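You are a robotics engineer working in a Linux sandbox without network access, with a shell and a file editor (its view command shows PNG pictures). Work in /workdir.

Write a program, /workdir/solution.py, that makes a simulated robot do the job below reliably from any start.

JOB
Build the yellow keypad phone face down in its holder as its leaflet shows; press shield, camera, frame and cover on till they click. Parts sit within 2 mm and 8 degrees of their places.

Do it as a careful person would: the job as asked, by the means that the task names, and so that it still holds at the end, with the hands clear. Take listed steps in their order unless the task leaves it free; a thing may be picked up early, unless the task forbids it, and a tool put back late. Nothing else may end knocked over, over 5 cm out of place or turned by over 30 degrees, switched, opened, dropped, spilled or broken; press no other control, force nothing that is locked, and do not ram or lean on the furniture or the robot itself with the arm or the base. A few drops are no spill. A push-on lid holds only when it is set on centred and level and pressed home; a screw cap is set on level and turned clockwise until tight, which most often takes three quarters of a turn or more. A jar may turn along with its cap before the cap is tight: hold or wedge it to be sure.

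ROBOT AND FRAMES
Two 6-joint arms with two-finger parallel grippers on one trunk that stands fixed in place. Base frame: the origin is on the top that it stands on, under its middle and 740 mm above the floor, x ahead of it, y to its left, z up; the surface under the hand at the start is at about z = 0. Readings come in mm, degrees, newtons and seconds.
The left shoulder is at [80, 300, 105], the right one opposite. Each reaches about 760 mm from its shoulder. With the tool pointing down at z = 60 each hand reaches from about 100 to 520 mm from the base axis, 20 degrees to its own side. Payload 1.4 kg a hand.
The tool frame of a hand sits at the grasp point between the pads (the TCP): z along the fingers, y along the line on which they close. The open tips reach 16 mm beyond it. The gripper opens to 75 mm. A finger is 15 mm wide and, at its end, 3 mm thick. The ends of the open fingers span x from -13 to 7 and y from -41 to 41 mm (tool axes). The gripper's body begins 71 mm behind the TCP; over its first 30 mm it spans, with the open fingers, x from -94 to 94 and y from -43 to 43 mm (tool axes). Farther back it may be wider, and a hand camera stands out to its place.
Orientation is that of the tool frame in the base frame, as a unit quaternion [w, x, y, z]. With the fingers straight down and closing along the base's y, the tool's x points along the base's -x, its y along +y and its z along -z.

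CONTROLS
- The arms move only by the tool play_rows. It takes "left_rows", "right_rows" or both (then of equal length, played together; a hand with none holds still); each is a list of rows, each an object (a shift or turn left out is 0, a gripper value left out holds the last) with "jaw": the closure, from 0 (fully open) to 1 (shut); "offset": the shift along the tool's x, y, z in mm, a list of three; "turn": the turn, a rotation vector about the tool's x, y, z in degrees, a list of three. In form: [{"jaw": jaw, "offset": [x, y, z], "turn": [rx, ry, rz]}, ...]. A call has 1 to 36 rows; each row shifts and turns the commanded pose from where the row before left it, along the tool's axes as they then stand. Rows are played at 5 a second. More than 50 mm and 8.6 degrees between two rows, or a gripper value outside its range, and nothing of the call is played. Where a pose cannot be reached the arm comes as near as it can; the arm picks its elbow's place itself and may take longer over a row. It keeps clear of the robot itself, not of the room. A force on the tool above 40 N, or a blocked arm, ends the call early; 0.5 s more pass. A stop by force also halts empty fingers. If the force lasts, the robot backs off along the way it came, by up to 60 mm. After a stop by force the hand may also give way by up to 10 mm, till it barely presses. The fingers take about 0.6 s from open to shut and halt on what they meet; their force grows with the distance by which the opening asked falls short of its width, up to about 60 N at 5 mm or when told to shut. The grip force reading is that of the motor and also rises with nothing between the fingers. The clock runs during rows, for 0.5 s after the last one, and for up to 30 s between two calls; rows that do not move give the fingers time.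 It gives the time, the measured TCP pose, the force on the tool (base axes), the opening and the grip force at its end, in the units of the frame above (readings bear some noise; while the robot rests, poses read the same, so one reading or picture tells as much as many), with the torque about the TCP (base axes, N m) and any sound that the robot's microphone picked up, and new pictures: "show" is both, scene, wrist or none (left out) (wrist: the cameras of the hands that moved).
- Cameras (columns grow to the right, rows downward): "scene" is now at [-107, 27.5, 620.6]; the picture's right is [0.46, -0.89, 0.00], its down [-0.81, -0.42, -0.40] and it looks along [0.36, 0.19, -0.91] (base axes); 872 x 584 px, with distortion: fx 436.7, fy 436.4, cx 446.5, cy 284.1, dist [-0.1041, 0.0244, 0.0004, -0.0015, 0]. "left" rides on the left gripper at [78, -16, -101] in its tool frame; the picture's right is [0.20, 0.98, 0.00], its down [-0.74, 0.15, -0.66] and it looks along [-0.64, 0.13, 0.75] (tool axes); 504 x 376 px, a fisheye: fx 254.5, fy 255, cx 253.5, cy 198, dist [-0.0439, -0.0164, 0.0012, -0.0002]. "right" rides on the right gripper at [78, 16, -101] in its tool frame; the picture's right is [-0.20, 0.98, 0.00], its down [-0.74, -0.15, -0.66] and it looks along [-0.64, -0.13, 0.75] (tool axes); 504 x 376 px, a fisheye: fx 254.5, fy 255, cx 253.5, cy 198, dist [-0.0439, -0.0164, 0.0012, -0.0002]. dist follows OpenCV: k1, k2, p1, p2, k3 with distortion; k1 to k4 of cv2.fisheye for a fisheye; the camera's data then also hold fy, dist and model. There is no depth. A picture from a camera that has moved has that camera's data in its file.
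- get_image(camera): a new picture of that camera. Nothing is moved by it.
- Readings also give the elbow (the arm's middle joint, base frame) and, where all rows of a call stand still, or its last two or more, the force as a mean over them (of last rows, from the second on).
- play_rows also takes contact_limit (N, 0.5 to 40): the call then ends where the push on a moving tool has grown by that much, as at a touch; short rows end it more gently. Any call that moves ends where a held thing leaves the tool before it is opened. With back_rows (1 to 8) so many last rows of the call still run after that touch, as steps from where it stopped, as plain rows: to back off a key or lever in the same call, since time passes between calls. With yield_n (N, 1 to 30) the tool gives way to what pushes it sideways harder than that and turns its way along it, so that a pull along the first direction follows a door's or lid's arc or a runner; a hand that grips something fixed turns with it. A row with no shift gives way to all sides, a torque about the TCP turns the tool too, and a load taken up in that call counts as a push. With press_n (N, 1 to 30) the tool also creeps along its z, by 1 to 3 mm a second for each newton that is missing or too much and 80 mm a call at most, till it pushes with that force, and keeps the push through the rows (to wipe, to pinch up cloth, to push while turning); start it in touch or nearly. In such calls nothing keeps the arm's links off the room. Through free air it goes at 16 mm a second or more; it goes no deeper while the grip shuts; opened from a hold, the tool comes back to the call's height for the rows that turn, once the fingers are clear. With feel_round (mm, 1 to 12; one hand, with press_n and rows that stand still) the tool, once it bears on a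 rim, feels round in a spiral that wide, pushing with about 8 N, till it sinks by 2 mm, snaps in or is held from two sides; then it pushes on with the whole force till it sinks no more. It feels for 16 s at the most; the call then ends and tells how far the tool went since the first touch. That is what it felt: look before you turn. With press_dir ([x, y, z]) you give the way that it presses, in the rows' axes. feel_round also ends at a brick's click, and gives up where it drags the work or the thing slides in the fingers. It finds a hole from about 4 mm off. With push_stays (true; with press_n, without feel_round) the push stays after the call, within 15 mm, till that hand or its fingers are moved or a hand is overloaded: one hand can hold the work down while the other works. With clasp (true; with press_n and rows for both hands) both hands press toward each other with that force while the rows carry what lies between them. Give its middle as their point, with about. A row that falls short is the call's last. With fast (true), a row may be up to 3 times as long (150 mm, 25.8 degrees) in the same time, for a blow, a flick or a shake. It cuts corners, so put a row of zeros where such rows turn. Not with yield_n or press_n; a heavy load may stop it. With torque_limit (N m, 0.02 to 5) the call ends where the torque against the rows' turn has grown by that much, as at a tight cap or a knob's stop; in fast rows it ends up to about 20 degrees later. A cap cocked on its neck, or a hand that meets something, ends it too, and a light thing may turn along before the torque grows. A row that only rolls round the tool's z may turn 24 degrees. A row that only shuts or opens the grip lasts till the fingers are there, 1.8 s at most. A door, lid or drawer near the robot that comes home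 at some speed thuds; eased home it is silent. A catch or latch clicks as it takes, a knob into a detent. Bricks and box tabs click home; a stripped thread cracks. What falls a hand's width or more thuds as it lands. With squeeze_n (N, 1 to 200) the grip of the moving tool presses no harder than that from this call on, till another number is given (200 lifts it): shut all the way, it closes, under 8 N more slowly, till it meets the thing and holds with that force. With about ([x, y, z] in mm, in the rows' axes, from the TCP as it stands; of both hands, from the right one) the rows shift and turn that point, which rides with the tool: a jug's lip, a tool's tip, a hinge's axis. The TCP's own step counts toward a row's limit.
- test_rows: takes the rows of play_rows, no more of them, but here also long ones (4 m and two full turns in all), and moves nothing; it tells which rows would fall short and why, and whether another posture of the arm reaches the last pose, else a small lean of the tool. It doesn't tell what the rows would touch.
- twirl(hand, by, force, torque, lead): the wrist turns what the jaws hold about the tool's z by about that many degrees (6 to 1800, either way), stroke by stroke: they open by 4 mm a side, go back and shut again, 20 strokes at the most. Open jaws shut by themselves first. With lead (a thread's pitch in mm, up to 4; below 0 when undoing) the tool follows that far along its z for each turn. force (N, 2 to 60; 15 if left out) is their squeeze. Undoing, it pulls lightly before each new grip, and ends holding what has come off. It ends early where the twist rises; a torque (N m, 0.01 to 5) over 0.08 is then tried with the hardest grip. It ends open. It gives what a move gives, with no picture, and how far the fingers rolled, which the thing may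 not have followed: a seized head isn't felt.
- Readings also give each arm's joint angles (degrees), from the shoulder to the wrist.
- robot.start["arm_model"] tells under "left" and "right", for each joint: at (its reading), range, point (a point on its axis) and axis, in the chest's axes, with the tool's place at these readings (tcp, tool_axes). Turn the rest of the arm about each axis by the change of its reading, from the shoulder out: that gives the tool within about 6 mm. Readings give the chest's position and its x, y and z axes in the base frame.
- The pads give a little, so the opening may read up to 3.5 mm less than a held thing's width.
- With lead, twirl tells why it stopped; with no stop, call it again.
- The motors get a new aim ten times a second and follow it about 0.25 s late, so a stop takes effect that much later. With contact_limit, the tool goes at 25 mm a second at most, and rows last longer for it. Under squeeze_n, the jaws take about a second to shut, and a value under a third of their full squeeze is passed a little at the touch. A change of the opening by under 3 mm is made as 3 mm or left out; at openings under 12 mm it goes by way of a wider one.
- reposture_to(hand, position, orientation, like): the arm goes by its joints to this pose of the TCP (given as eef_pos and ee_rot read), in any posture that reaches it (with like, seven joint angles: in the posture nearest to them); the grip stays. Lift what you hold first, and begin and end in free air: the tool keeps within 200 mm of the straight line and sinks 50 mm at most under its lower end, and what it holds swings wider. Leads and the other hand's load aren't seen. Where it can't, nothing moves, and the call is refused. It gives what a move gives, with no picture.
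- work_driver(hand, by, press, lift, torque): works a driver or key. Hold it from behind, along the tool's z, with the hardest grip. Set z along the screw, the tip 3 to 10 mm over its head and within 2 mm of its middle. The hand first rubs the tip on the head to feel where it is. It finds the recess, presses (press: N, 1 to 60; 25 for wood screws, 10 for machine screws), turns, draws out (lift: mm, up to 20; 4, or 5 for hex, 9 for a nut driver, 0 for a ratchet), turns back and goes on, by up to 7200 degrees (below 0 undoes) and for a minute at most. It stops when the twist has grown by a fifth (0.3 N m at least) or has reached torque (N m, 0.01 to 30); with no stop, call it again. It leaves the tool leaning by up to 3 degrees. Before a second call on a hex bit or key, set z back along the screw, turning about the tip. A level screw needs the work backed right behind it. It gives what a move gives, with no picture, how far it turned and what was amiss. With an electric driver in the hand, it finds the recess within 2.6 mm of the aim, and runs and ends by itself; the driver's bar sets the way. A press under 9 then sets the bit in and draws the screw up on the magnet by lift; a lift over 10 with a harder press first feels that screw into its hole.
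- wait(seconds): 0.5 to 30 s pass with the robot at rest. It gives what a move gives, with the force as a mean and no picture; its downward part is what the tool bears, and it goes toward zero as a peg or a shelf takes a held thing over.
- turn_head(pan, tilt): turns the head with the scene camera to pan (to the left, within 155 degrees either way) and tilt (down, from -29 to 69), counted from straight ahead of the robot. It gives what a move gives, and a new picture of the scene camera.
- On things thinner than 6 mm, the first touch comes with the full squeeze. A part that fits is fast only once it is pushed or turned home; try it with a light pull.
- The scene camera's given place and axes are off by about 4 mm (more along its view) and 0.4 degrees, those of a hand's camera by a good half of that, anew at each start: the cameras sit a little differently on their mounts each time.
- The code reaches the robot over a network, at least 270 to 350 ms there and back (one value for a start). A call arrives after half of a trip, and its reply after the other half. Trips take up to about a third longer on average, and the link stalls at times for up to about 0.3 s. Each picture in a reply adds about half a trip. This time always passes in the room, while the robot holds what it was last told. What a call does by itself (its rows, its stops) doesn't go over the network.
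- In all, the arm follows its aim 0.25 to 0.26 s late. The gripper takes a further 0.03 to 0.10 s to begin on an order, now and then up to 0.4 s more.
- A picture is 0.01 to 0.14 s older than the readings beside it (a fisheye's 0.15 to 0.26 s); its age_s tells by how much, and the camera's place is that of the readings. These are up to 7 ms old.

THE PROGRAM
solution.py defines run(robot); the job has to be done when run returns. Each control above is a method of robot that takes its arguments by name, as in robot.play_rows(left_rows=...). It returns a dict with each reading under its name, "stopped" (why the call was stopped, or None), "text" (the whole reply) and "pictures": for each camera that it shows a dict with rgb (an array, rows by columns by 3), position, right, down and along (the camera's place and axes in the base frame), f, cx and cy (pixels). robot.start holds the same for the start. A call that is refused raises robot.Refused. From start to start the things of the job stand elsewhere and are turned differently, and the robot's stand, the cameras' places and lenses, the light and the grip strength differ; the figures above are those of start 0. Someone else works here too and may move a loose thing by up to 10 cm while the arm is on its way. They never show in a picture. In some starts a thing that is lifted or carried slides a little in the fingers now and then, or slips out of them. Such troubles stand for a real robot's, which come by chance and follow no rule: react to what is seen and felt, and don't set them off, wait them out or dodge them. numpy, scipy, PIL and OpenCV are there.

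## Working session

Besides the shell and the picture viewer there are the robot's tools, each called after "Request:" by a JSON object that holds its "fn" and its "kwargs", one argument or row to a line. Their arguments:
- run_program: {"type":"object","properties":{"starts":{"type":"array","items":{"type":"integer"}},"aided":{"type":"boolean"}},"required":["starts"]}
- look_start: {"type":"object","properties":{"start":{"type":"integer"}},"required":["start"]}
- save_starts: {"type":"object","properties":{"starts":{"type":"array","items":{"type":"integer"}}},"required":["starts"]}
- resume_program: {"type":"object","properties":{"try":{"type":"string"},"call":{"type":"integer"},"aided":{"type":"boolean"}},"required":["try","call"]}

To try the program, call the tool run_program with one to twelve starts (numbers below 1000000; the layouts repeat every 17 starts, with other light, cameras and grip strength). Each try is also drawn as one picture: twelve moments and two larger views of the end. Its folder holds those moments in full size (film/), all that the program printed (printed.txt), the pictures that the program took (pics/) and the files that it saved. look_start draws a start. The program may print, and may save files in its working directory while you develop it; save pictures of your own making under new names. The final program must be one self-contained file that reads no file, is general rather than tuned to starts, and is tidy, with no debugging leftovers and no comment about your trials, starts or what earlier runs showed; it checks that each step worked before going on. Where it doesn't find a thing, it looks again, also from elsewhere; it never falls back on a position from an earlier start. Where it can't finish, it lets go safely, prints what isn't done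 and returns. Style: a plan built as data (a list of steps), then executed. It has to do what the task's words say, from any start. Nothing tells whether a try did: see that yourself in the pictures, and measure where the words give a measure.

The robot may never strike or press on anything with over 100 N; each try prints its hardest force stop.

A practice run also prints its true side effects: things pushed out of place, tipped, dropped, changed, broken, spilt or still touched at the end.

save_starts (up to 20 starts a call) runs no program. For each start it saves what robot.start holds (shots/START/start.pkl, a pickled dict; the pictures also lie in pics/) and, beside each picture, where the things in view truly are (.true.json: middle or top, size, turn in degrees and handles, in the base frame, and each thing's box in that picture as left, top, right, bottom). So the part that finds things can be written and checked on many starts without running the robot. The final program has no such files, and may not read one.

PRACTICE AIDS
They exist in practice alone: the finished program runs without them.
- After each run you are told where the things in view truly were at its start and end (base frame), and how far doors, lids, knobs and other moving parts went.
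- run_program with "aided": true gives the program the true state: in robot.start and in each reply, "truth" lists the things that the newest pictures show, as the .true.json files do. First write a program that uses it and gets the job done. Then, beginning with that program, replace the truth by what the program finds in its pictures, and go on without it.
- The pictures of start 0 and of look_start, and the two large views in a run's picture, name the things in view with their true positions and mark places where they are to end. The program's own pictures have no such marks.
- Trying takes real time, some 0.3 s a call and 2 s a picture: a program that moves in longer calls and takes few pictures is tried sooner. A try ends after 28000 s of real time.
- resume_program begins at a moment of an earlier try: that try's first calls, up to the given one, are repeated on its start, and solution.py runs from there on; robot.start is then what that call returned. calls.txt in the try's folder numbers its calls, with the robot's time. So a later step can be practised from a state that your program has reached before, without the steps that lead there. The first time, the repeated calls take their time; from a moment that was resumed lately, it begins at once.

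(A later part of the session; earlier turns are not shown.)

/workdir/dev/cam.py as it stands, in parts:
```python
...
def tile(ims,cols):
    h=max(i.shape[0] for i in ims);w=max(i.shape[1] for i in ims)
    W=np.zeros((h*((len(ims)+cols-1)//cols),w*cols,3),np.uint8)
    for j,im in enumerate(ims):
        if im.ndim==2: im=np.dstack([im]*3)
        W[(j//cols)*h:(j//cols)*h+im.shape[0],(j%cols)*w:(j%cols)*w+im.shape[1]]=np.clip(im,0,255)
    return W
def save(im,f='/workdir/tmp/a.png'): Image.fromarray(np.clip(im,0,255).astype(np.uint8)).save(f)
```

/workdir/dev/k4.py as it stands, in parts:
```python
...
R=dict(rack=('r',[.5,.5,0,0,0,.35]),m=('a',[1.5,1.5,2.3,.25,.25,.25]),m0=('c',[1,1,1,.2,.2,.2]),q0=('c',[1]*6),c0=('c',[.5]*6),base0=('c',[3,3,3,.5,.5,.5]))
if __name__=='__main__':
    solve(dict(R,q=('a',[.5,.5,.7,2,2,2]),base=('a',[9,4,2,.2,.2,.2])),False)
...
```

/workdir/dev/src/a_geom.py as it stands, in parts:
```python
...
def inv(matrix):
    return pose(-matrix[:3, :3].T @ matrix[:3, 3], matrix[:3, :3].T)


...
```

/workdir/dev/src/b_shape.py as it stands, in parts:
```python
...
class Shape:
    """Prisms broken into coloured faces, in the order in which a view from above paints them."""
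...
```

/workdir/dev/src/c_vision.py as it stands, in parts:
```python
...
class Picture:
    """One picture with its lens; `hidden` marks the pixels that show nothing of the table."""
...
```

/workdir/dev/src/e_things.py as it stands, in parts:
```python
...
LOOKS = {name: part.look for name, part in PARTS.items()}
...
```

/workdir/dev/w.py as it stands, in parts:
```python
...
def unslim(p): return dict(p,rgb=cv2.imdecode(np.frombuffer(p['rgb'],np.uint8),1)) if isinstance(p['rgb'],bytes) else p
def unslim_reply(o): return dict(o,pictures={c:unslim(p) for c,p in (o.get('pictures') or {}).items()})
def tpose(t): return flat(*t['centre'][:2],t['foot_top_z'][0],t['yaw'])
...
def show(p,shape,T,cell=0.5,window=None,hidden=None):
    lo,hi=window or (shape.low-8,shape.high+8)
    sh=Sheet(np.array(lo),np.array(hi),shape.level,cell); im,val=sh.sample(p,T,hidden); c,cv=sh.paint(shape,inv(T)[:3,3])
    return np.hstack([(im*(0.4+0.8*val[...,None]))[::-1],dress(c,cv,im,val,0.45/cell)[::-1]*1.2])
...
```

```bash
cd /workdir/runs; for s in 7 13 9; do echo == $s; grep -v -E "   see|fingers" 015_start$s/lines.txt | sed 's/  */ /g' | cut -c1-190 | head -31; done
```

```text
== 7
[11] touch [-0.42 0.23 1.16 0.31 -0.14 0.22] [-0.6, 0.3, 3.1]
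[11] touch [-0.13 0.18 0.13 0.21 -0.3 0.22] [-79. 17.39 122.14]
[16] touch [-0.4 -0.21 0.21 -0.16 0.44 -0.11] [-0.5, 0.9, 4.7]
[16] touch [-0.36 -0.18 0.03 -0.13 0.4 -0.1 ] [-77.42 -15.97 116.78]
[17] ===== shell
[17] left axis 0 spin 0 pitch 0 cost 10.43
[21] pick err [-0.49 -0.23 0.22 0.56 0.01 -0.27] 1
[23] in hand [-0.88 -0.02 0.54 0.23 -0.24 -0.27] 55.20
[24] in hand [-0.44 -0.04 0.26 0.48 -0.17 -0.22] 55.20 tips 1.71
[34] lined [-0.46 -1.44 0.91 0.51 0.32 -0.12] 7 wrong [-0.05 1.3 0. ]
[35] down [-0.15 -0.26 0.06 0.45 0.18 -0.08] [0.4, -0.1, 2.7] []
[36] feel [ 0.12 -0.65 -1.51 1.26 -0.87 0.3 ] [-0.8, 2.3, 6.3] ['the left tool went since the first touch: [-0.5, 0.2, -1.3]'] None
[37] eased [ 0.07 -0.62 -0.99 -0.03 -0.4 0.19] [[345.0, -30.0, 27.0], [22.0, 31.0], -90.0, 0]
[38] open 59.20 [ 1.1 -0.71 -1.03 0.19 -0.57 0.1 ] []
[40] RESULT shell [-0.13 -0.65 -0.01 -0.34 -1.02 0.34] [[345.0, -30.0, 27.0], [22.0, 31.0], -90.0, 0]
[40] ===== earpiece
[40] right axis 0 spin 0 pitch 0 cost 9.85
[46] pick err [ 0.37 0.42 0.34 -0.25 -0.17 0.31] 3
[48] in hand [ 0.13 0.03 0.27 -0.01 -0.67 -0.02] 15.20
[49] in hand [ 0.3 0.23 0.43 -0.03 -1.01 -0.03] 15.20 tips 1.88
[54] lined [-0.26 1.72 3.83 0.96 -0.6 0.17] 3 wrong [1.29 0.13 0. ]
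[55] down [-0.15 1.42 1.59 0.75 -0.76 0.23] [-0.2, -0.1, 2.6] []
[56] feel [-0.41 1.6 1.17 1.81 -0.44 -0.6 ] [2.6, 2.1, 10.1] ['the right tool went since the first touch: [-0.2, 0.1, -0.2]'] None
[57] eased [-0.37 1.92 1.27 1.68 -0.52 -0.53] [[401.0, -29.0, 28.0], [26.0, 30.0], -91.0, 3]
[58] open 19.80 [-0.36 1.03 -1.7 1.22 -0.59 -0.24] []
[60] RESULT earpiece [-0.05 0.28 0.14 0.08 0.01 -0.18] [[400.0, -30.0, 26.0], [24.0, 28.0], -90.0, 0]
[60] ===== display
[60] right axis 0 spin 0 pitch 0 cost 11.69
[76] pick err [ 2.72 -5.53 14.91 -12.83 -1.05 0.17] 9
[77] Traceback (most recent call last):
 File "solution.py", line 1229, in run
== 13
[11] touch [-0.4 -2.17 -0.44 0.09 0.36 -0.1 ] [-1.2, 0.0, 2.4]
[11] touch [-0.47 -2.21 -0.05 0.07 0.44 -0.11] [-73.76 -14.99 113.01]
[12] ===== shell
[12] left axis 0 spin 0 pitch 0 cost 6.98
[16] pick err [ 0.11 -0.49 0.05 -0.16 0.59 -0.11] 2
[18] in hand [-0.32 -0. 0.28 0.04 0.68 -0.11] 55.10
[19] in hand [-0.31 -0.02 0.14 0.17 0.55 -0.08] 55.10 tips 1.59
[24] lined [-0.44 0.2 6.49 0.7 0.13 -0.05] 3 wrong [-0.81 1.01 0. ]
[25] down [-0.32 -0.47 1.33 -0.72 0.54 -0.18] [-2.6, 0.5, 2.2] []
[26] stir 3.30 [ 0.3 -0.49 0.84 -0.82 0.56 -0.16] [-3.3, 1.8, 2.6] []
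[27] stir 4.90 [ 0.2 -0.46 0.78 -0.87 0.51 -0.15] [0.7, -0.6, 4.1] []
[28] stir 6.50 [ 0.23 -0.51 0.65 -0.99 0.43 -0.24] [0.2, 0.0, 4.1] []
[29] stir 8.00 [ 0.41 -0.56 0.52 -1.01 0.45 -0.21] [1.6, -0.5, 4.4] []
[31] eased [ 0.47 -0.53 0.79 -0.35 0.19 -0.22] [[345.0, 170.0, 27.0], [22.0, 32.0], -90.0, 1]
[32] open 59.00 [ 0.32 -0.39 0.75 -0.38 -0.04 -0.04] []
[34] RESULT shell [ 0.15 -0.34 0.2 -0.49 -0.65 -0.08] [[345.0, 170.0, 27.0], [22.0, 31.0], -90.0, 0]
[34] ===== earpiece
[34] left axis 0 spin 0 pitch 0 cost 9.45
[38] pick err [-1.07 0.7 -0.3 0.12 0.37 -0.47] 2
[40] in hand [-1.48 -0.07 -0.24 0.04 0.05 -0.02] 15.10
[41] in hand [-1.38 -0.33 -0.09 0.1 -0.32 -0.07] 15.10 tips 1.36
[49] lined [ 1.4 -0.16 7.09 0.69 -0.66 0.14] 6 wrong [-1.18 -0.54 0. ]
[50] down [ 1.05 -1.26 0.64 -0.32 -0.22 0.13] [-1.6, 0.4, 3.5] []
[51] stir 3.30 [ 1.06 -1.33 0.75 -0.43 -0.03 0.2 ] [-0.2, 0.3, 2.6] []
[52] stir 4.90 [ 1.74 -1.62 0.64 -0.59 -0.1 0.28] [-1.3, 0.4, 2.5] []
[53] stir 6.50 [ 4.15 -1.91 0.34 -0.74 -0.66 0.53] [-0.6, -0.7, 1.7] []
[54] stir 8.00 [ 4.37 -2.13 -0.4 -0.93 -0.49 0.47] [1.8, -0.5, 3.0] []
[56] eased [ 4.47 -2.12 -0.42 -1.09 -0.76 0.57] [[397.0, 165.0, 28.0], [25.0, 30.0], -89.0, 4]
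[57] open 15.60 [ 4.68 -2.14 -0.24 -1. -0.75 0.51] []
[59] RESULT earpiece [0. 0. 0. 0. 0. 0.] [[400.0, 164.0, 40.0], [37.0, 42.0], -89.0, 3]
[59] ===== display
== 9
[11] touch [-0.89 0.59 1.01 0.33 -0.12 0.15] [-2.5, -1.6, 3.0]
[11] touch [-0.67 0.53 0.12 0.26 -0.28 0.17] [-75.24 16.75 118.96]
[16] touch [-2.11 -0.07 0.83 -0.36 0.21 0.31] [-2.3, 0.8, 1.9]
[16] touch [-1.94 -0.02 0.1 -0.3 0.07 0.29] [-81.15 -17.63 117.86]
[17] ===== shell
[17] left axis 0 spin 0 pitch 0 cost 10.22
[23] pick err [ 0.46 -0.03 -0.04 0.58 -0.23 0.06] 4
[25] in hand [-0.02 -0.05 -0.82 0.3 -0.45 0.02] 55.40
[26] in hand [ 0.42 -0.11 -1.05 0.6 -0.41 0.13] 55.40 tips 0.40
[35] lined [ 1.4 0.16 4.36 0.48 -0.14 -0.22] 7 wrong [ 0.13 -1.29 0. ]
[36] down [ 0.68 -0.15 0.84 0.07 0.29 -0.23] [-2.2, 2.7, 0.9] []
[37] stir 3.30 [ 0.11 -0.25 0.2 -0.26 0.68 -0.04] [-0.6, 0.2, 2.1] []
[38] stir 4.90 [ 0.35 -0.6 0.23 -0.37 0.6 -0.13] [-0.6, 0.3, 2.5] []
[39] stir 6.50 [ 0.28 -0.64 0.37 -0.45 0.58 -0.23] [1.7, -1.0, 2.9] []
[40] stir 8.00 [ 0.36 -0.66 0.08 -0.55 0.61 -0.01] [-3.1, 3.3, 1.4] []
[42] eased [ 0.37 -0.58 0.67 -0.93 -0.08 0.11] [[345.0, -30.0, 28.0], [22.0, 33.0], -90.0, 1]
[43] open 59.30 [-0.32 -1.02 0.77 -1. 0.02 0.04] []
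[45] RESULT shell [ 0.25 -0.43 0.05 -0.74 -1.81 0.06] [[345.0, -30.0, 27.0], [22.0, 31.0], -90.0, 0]
[45] ===== earpiece
[45] right axis 0 spin 0 pitch 0 cost 10.24
[50] pick err [ 0.02 0.12 0.1 0.14 -0.02 0.24] 2
[52] in hand [-0.2 0.03 0.13 -0.01 -0.24 -0.01] 15.20
[53] Traceback (most recent call last):
 File "solution.py", line 1229, in run
 try: experiment(robot)
 ~~~~~~~~~~^^^^^^^
 File "solution.py", line 1262, in experiment
 B.pick(name,g); B.insert(name,g,(1.3*np.cos(a),1.3*np.sin(a),0),mode)
 ~~~~~~~~^^^^^^^^^^^^^^^^^^^^^^^^^^^^^^^^^^^^^^^^^^^^^
 File "solution.py", line 1138, in insert
 self.travel(hand, goal(), 22, look=True)
```

```bash
cd /workdir/dev; cat > pics.py <<'E'
import sys
from w import *
def load(run): return pickle.load(open('/workdir/runs/%s/log.pkl'%run,'rb'))
def sheet(run,calls,cols=3,crop=(110,60,400,330),scale=1.5):
    LOG,_=load(run); ims=[]
    for i in calls:
        for c,p in LOG[i][2]['pictures'].items():
            im=unslim(p)['rgb']
            if c!='scene' and crop: im=im[crop[1]:crop[3],crop[0]:crop[2]]
            im=cv2.resize(im,None,fx=scale,fy=scale,interpolation=cv2.INTER_CUBIC); cv2.putText(im,'%d %s'%(i,c),(5,18),0,0.6,(255,0,0),2); ims.append(im)
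    save(tile(ims,cols))
if __name__=='__main__': sheet(sys.argv[1],[int(a) for a in sys.argv[2:]])
E
grep -n "def tile" -A8 cam.py; grep -n "def save" -A4 cam.py; python pics.py 015_start7 56 59 60 61 62 63; sed -n 56,64p ../runs/015_start7/calls.txt | cut -c1-250
```

```text
41:def tile(ims,cols):
42-    h=max(i.shape[0] for i in ims);w=max(i.shape[1] for i in ims)
43-    W=np.zeros((h*((len(ims)+cols-1)//cols),w*cols,3),np.uint8)
44-    for j,im in enumerate(ims):
45-        if im.ndim==2: im=np.dstack([im]*3)
46-        W[(j//cols)*h:(j//cols)*h+im.shape[0],(j%cols)*w:(j%cols)*w+im.shape[1]]=np.clip(im,0,255)
47-    return W
48-def save(im,f='/workdir/tmp/a.png'): Image.fromarray(np.clip(im,0,255).astype(np.uint8)).save(f)
48:def save(im,f='/workdir/tmp/a.png'): Image.fromarray(np.clip(im,0,255).astype(np.uint8)).save(f)
56 190.2 s play_rows
57 192.4 s play_rows
58 194.8 s play_rows
59 196.9 s play_rows
60 204.8 s play_rows
61 207.0 s play_rows
62 209.1 s play_rows
63 211.1 s play_rows
64 213.1 s play_rows
```

View /workdir/tmp/a.png

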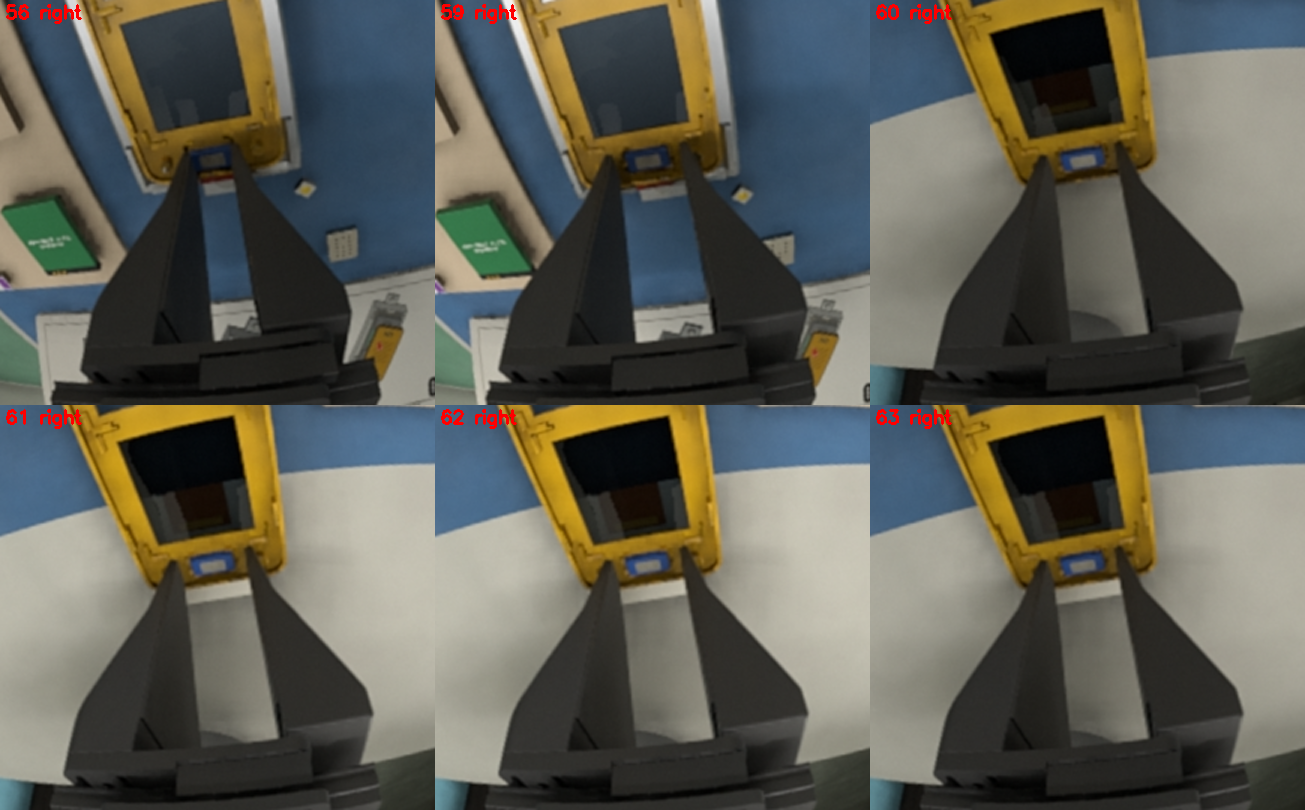

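```bash
cd /workdir/runs; grep -v -E "   see|fingers|stir [346]" 015_start3/lines.txt | sed 's/  */ /g' | cut -c1-150 | sed -n '1,3p;22,62p'; grep -A12 "== sim" 015_start3/lines.txt | cut -c1-130
```

```text
[11] touch [-0.91 0.55 0.44 0.1 -0.16 0.09] [-2.8, -0.5, 2.1]
[11] touch [-0.83 0.51 0.06 0.08 -0.29 0.12] [-77.35 16.73 116.94]
[16] touch [-0.87 -1.74 -0.25 -0.03 0.01 -0.17] [-1.1, 0.6, 3.0]
[56] down [ 0.55 -1.62 0.99 -0.73 0.54 -0.23] [-2.4, -0.8, 0.8] []
[60] stir 8.00 [-4.41 -5.92 0.27 -1.74 0.66 0.23] [1.4, 2.6, 3.3] []
[62] eased [-4.55 -5.84 0.27 -1.87 0.8 0.33] [[393.0, -126.0, 28.0], [25.0, 30.0], -90.0, 3]
[63] open 15.60 [-4.23 -5.71 0.26 -1.78 0.84 0.26] []
[65] RESULT earpiece [-0.01 -0.01 0. 0.01 -0.01 0.05] [[340.0, -201.0, 2.0], [0.0, 4.0], -29.0, 0]
[65] ===== display
[65] right axis 0 spin 0 pitch 0 cost 7.88
[68] pick err [ 0.35 0.57 0.77 -0. 0.18 -0.01] 1
[70] in hand [ 0.66 0. 0.67 0. 0.12 -0. ] 3.50
[71] in hand [ 0.71 0. 0.62 0. 0.17 -0. ] 0.00 tips 1.52
[75] lined [-0.29 -0.51 6.64 0.1 0.37 -0.05] 2 wrong [-1.25 -0.36 0. ]
[76] down [ 0.63 -2.15 -3.21 -1.18 -0.28 -0.06] [-0.8, -0.1, 0.2] []
[80] stir 8.00 [-3.59 -6.94 -3.47 -2.21 0.16 0.39] [-1.0, 2.3, 2.4] []
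[82] eased [-3.54 -6.91 -3.47 -2.46 0.29 0.28] [[141.0, 12.0, 2.0], [0.0, 4.0], -36.0, 0]
[83] open 44.50 [-13.38 -5.48 -2.48 -2.16 2.58 0.29] []
[85] RESULT display [-0.22 0.29 0.17 0.23 -0.14 -0.23] [[141.0, 12.0, 2.0], [0.0, 4.0], -36.0, 0]
[85] ===== keypad
[85] right axis 0 spin 0 pitch 0 cost 7.16
[88] pick err [ 0.13 0.02 -0.6 0.21 0.49 -0.23] 1
[90] in hand [ 0.34 0.03 -1.04 0.15 0.71 -0.27] 44.10
[91] in hand [ 0.2 0.14 -0.96 0.23 0.72 -0.33] 44.10 tips 1.79
[95] lined [-0.3 2.23 5.11 1.01 0.3 0.1 ] 2 wrong [1.3 0.01 0. ]
[96] down [ 0.53 1.13 -1.03 -0.04 -0.4 0.08] [-0.3, -0.9, 1.7] []
[100] stir 8.00 [-0.89 1.37 -0.77 -0.05 -0.47 0.42] [-0.6, -0.5, 2.6] []
[102] eased [-1.17 1.53 -0.93 -0.9 -0.59 0.02] [[315.0, -129.0, 25.0], [22.0, 28.0], -90.0, 1]
[103] hard 43.70
[104] open 46.80 [-1.55 1.31 -1.1 -0.84 -0.53 0.03] []
[106] RESULT keypad [-0.96 0.7 -0.43 -0.01 -0.31 0.1 ] [[315.0, -129.0, 25.0], [22.0, 27.0], -90.0, 0]
[106] ===== board
[106] right axis 0 spin 0 pitch 5 cost 16.04
[112] pick err [ 0.46 0.19 0.25 -0.28 -0.29 0.25] 4
[114] in hand [-0.07 0.03 -0.71 -0.15 -0.16 0.18] 47.20
[115] in hand [ 0.02 0.05 -0.98 -0.13 -0.27 0.22] 47.20 tips -1.12
[118] lined [ 0.07 0.72 9.67 1.01 0.39 -0.03] 1 wrong [-0.68 -1.11 0. ]
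[119] down [ 1.59 -1.53 -1.53 -0.87 -0.55 -0.15] [-1.2, -0.4, -0.2] []
[123] stir 8.00 [ 1.69 -3.33 -2.18 -1.34 -0.87 0.42] [0.0, 0.6, 2.4] []
[125] eased [ 1.34 -2.65 -2.15 -1.36 -0.73 0.52] [[343.0, -131.0, 29.0], [25.0, 32.0], -89.0, 1]
[126] open 51.10 [ 1.36 -2.62 -2.23 -1.34 -0.71 0.55] []
[128] RESULT board [ 0.7 -1.52 -0.14 -1.07 0.1 0.86] [[343.0, -131.0, 29.0], [22.0, 35.0], -89.0, 5]
[128] ===== camera
[128] right axis 0 spin 0 pitch 0 cost 8.31
[245] ===== sim
[245] right axis 1 spin 0 pitch 0 cost 11.22
[246]    see small rack m 0.79 v 0.74 s 2.60 [ 0.69  0.23  0.95  0.05 -0.33  0.05]
[246]    see sim m 0.95 v 1.00 s 1.04 [-0.26 -0.11  0.26  0.05  0.08 -0.06]
[247]    see small rack m 0.80 v 0.66 s 3.12 [-0.12  0.21  0.68 -0.02 -0.47  0.08]
[247]    see sim m 0.93 v 1.00 s 1.74 [-0.33 -0.01  0.38  0.07  0.05 -0.06]
[248]    see small rack m 0.81 v 0.67 s 1.81 [ 0.03 -0.09  0.35 -0.1  -0.27  0.06]
[248]    see sim m 0.91 v 1.00 s 0.88 [-0.11 -0.05  0.22  0.04  0.03 -0.04]
[249]    see small rack m 0.80 v 0.65 s 1.86 [ 0.48 -0.01  0.38 -0.09 -0.21 -0.02]
[249]    see sim m 0.90 v 1.00 s 0.59 [ 0.09  0.    0.13  0.02  0.07 -0.05]
[250]    see small rack m 0.81 v 0.65 s 1.96 [ 0.25 -0.23 -0.13 -0.16 -0.27 -0.01]
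[250]    see sim m 0.91 v 1.00 s 0.67 [ 0.14 -0.03  0.08  0.01  0.08 -0.05]
[251]    see small rack m 0.80 v 0.66 s 1.47 [-0.06 -0.2   0.46 -0.13 -0.14  0.01]
```

```bash
cd /workdir/runs; grep -A9 "== display" 015_start3/lines.txt | cut -c1-130;  grep -A40 "== sim" 015_start3/lines.txt | grep -v "see small" | cut -c1-130 | tail -n +8 | head -4; cd ../dev; python - <<'E'
from pics import *
L,_=load('015_start9'); o=L[-1][2]; print(o['text'][:900])
L,_=load('015_start3')
for i in (67,68,69,250,251,252): print(i,L[i][2]['right_width'],L[i][2]['right_grasp_force'],L[i][2]['right_eef_pos'],L[i][2]['time'])
sheet('015_start3',[65,67,251])
E
```

```text
[65] ===== display
[65] right axis 0 spin 0 pitch 0 cost 7.88
[66]    see display m 0.02 v 1.00 s 2.53 [-6.12 -0.85 -0.02  0.    0.03  0.17]
[67]    see display m -0.00 v 1.00 s 2.33 [-4.01 -4.34 -0.11 -0.    0.01 -0.03]
[68]    see display m 0.01 v 1.00 s 2.19 [ 1.52 -5.47  0.08  0.02  0.   -0.18]
[68]   pick err [ 0.35  0.57  0.77 -0.    0.18 -0.01] 1
[70]    see display m 0.02 v 0.90 s 1.29 [ 0.01 -3.37  0.08  0.06 -0.01  0.03]
[70]   in hand [ 0.66  0.    0.67  0.    0.12 -0.  ] 3.50
[71]    see display m 0.23 v 0.91 s 7.49 [ 1.92 -2.77  3.95  0.91 -0.31 -0.48]
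[71]    see holder m 0.92 v 0.39 s 2.52 [ 0.36 -0.41  0.29  0.35 -0.04 -0.16]
[251]    see sim m 0.90 v 1.00 s 0.63 [-0.02  0.    0.18  0.03  0.05  0.03]
[252]    see sim m 0.90 v 1.00 s 1.00 [-0.1  -0.03  0.26  0.05  0.01  0.  ]
[252]   pick err [-0.52 -0.72  0.52 -0.23 -0.01  0.19] 5
[253] Traceback (most recent call last):
time: 150.9
left_eef_pos: [244.7, 461.3, 174.6]
left_ee_rot: [0.228, -0.319, 0.914, 0.109]
left_contact_force: [0.2, -0.3, -0.6]
left_wrist_torque: [0.0, -0.01, -0.01]
left_width: 74.9
left_grasp_force: 0.1
left_joint angles: [-39.0, -22.1, 0.0, 113.0, 60.0, 92.8, -1.2]
left_elbow: [-0.9, 250.1, 349.9]
right_eef_pos: [359.9, -36.2, 77.4]
right_ee_rot: [0.025, 0.005, 1.0, 0.012]
right_contact_force: [0.0, 0.2, 0.7]
right_wrist_torque: [0.01, -0.02, 0.0]
right_width: 0.8
right_grasp_force: 0.0
right_joint angles: [37.7, 34.0, 0.0, 70.8, 72.1, 90.7, 38.2]
right_elbow: [193.0, -197.9, 323.9]
right joints allow a turn about the tool's z of: [80.0, -160.0]
chest position: [-0.0, -0.1, 105.0]
chest axes: [[1.0, 0.0, 0.0], [0.0, 1.0, 0.0], [0.0, 0.0, 1.0]]
head pan, tilt: [-0.1, 62.0]
stopped in row 10 (right hand): the held thing left the tool; the commanded pose is now the measured one
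67 53.8 0.1 [181.7, -49.6, 20.4] 199.9
68 38.6 0.0 [181.7, -49.6, 20.3] 201.7
69 3.5 0.0 [182.0, -50.8, 44.6] 203.8
250 26.9 0.0 [481.4, -322.6, 29.4] 719.7
251 26.9 0.0 [481.8, -322.3, 29.5] 721.9
252 8.6 0.0 [481.8, -322.7, 29.2] 723.9
```

View /workdir/tmp/a.png

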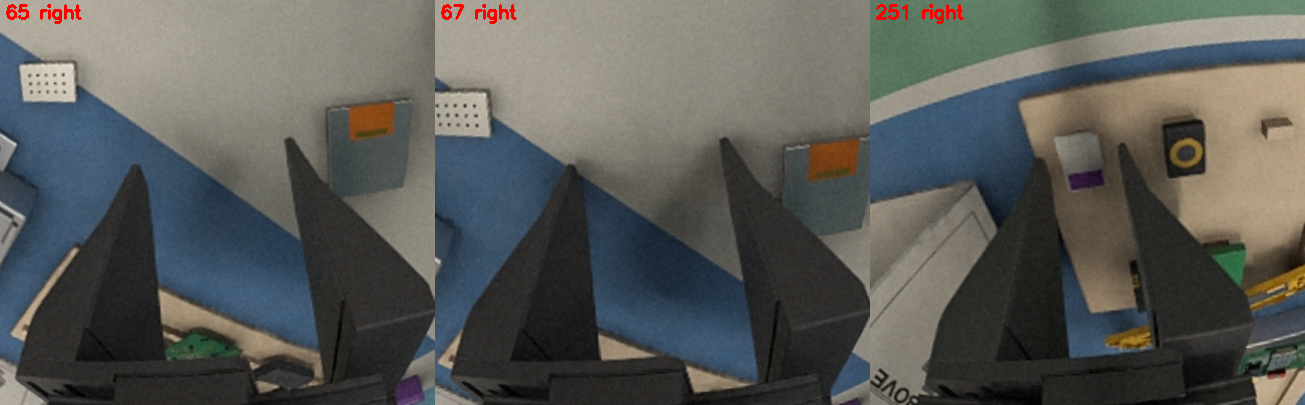

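```bash
cd /workdir/dev; cat >> pics.py <<'E'
def obs(run,name):
    LOG,OBS=load(run); out=[]
    for o in OBS:
        if o['name']==name and o['camera']!='scene' and o['camera'].split()[0] in LOG[o['i']][2]['pictures']:
            p=Picture(unslim(LOG[o['i']][2]['pictures'][o['camera'].split()[0]]),o['camera'])
            o['p']=p; o['hid']=np.unpackbits(o['hidden'])[:p.hidden.size].reshape(p.hidden.shape); o['run']=run; out.append(o)
    return out
E
sed -i '/^if __name__/d' pics.py; python - <<'E'
from pics import *
ims=[]
for run,k in (('015_start13',0),('015_start7',-1),('014_start3',0)):
    O=[o for o in obs(run,'shell') if o['fit'][2]>0.5 and o['fit'][3]>0.6 and not any(v=='shell' for v in o['snap'][0].values())]
    o=O[k]; print(run,o['i'],o['fit'][2:],inv(o['fit'][0])[:3,3])
    ims.append(show(o['p'],Shape(LOOKS['shell']),o['fit'][0],0.2,((-33,-72),(33,72))))
save(np.hstack(ims)[:,:1660])
E
```

```text
015_start13 12 (0.6766529083251953, 1.0) [ 12.06 -73.51 141.68]
015_start7 56 (0.7516533732414246, 0.6508398056030273) [-20.28 -26.3  123.28]
014_start3 22 (0.7496237754821777, 0.7622600793838501) [ 10.81 -83.98 150.76]
```

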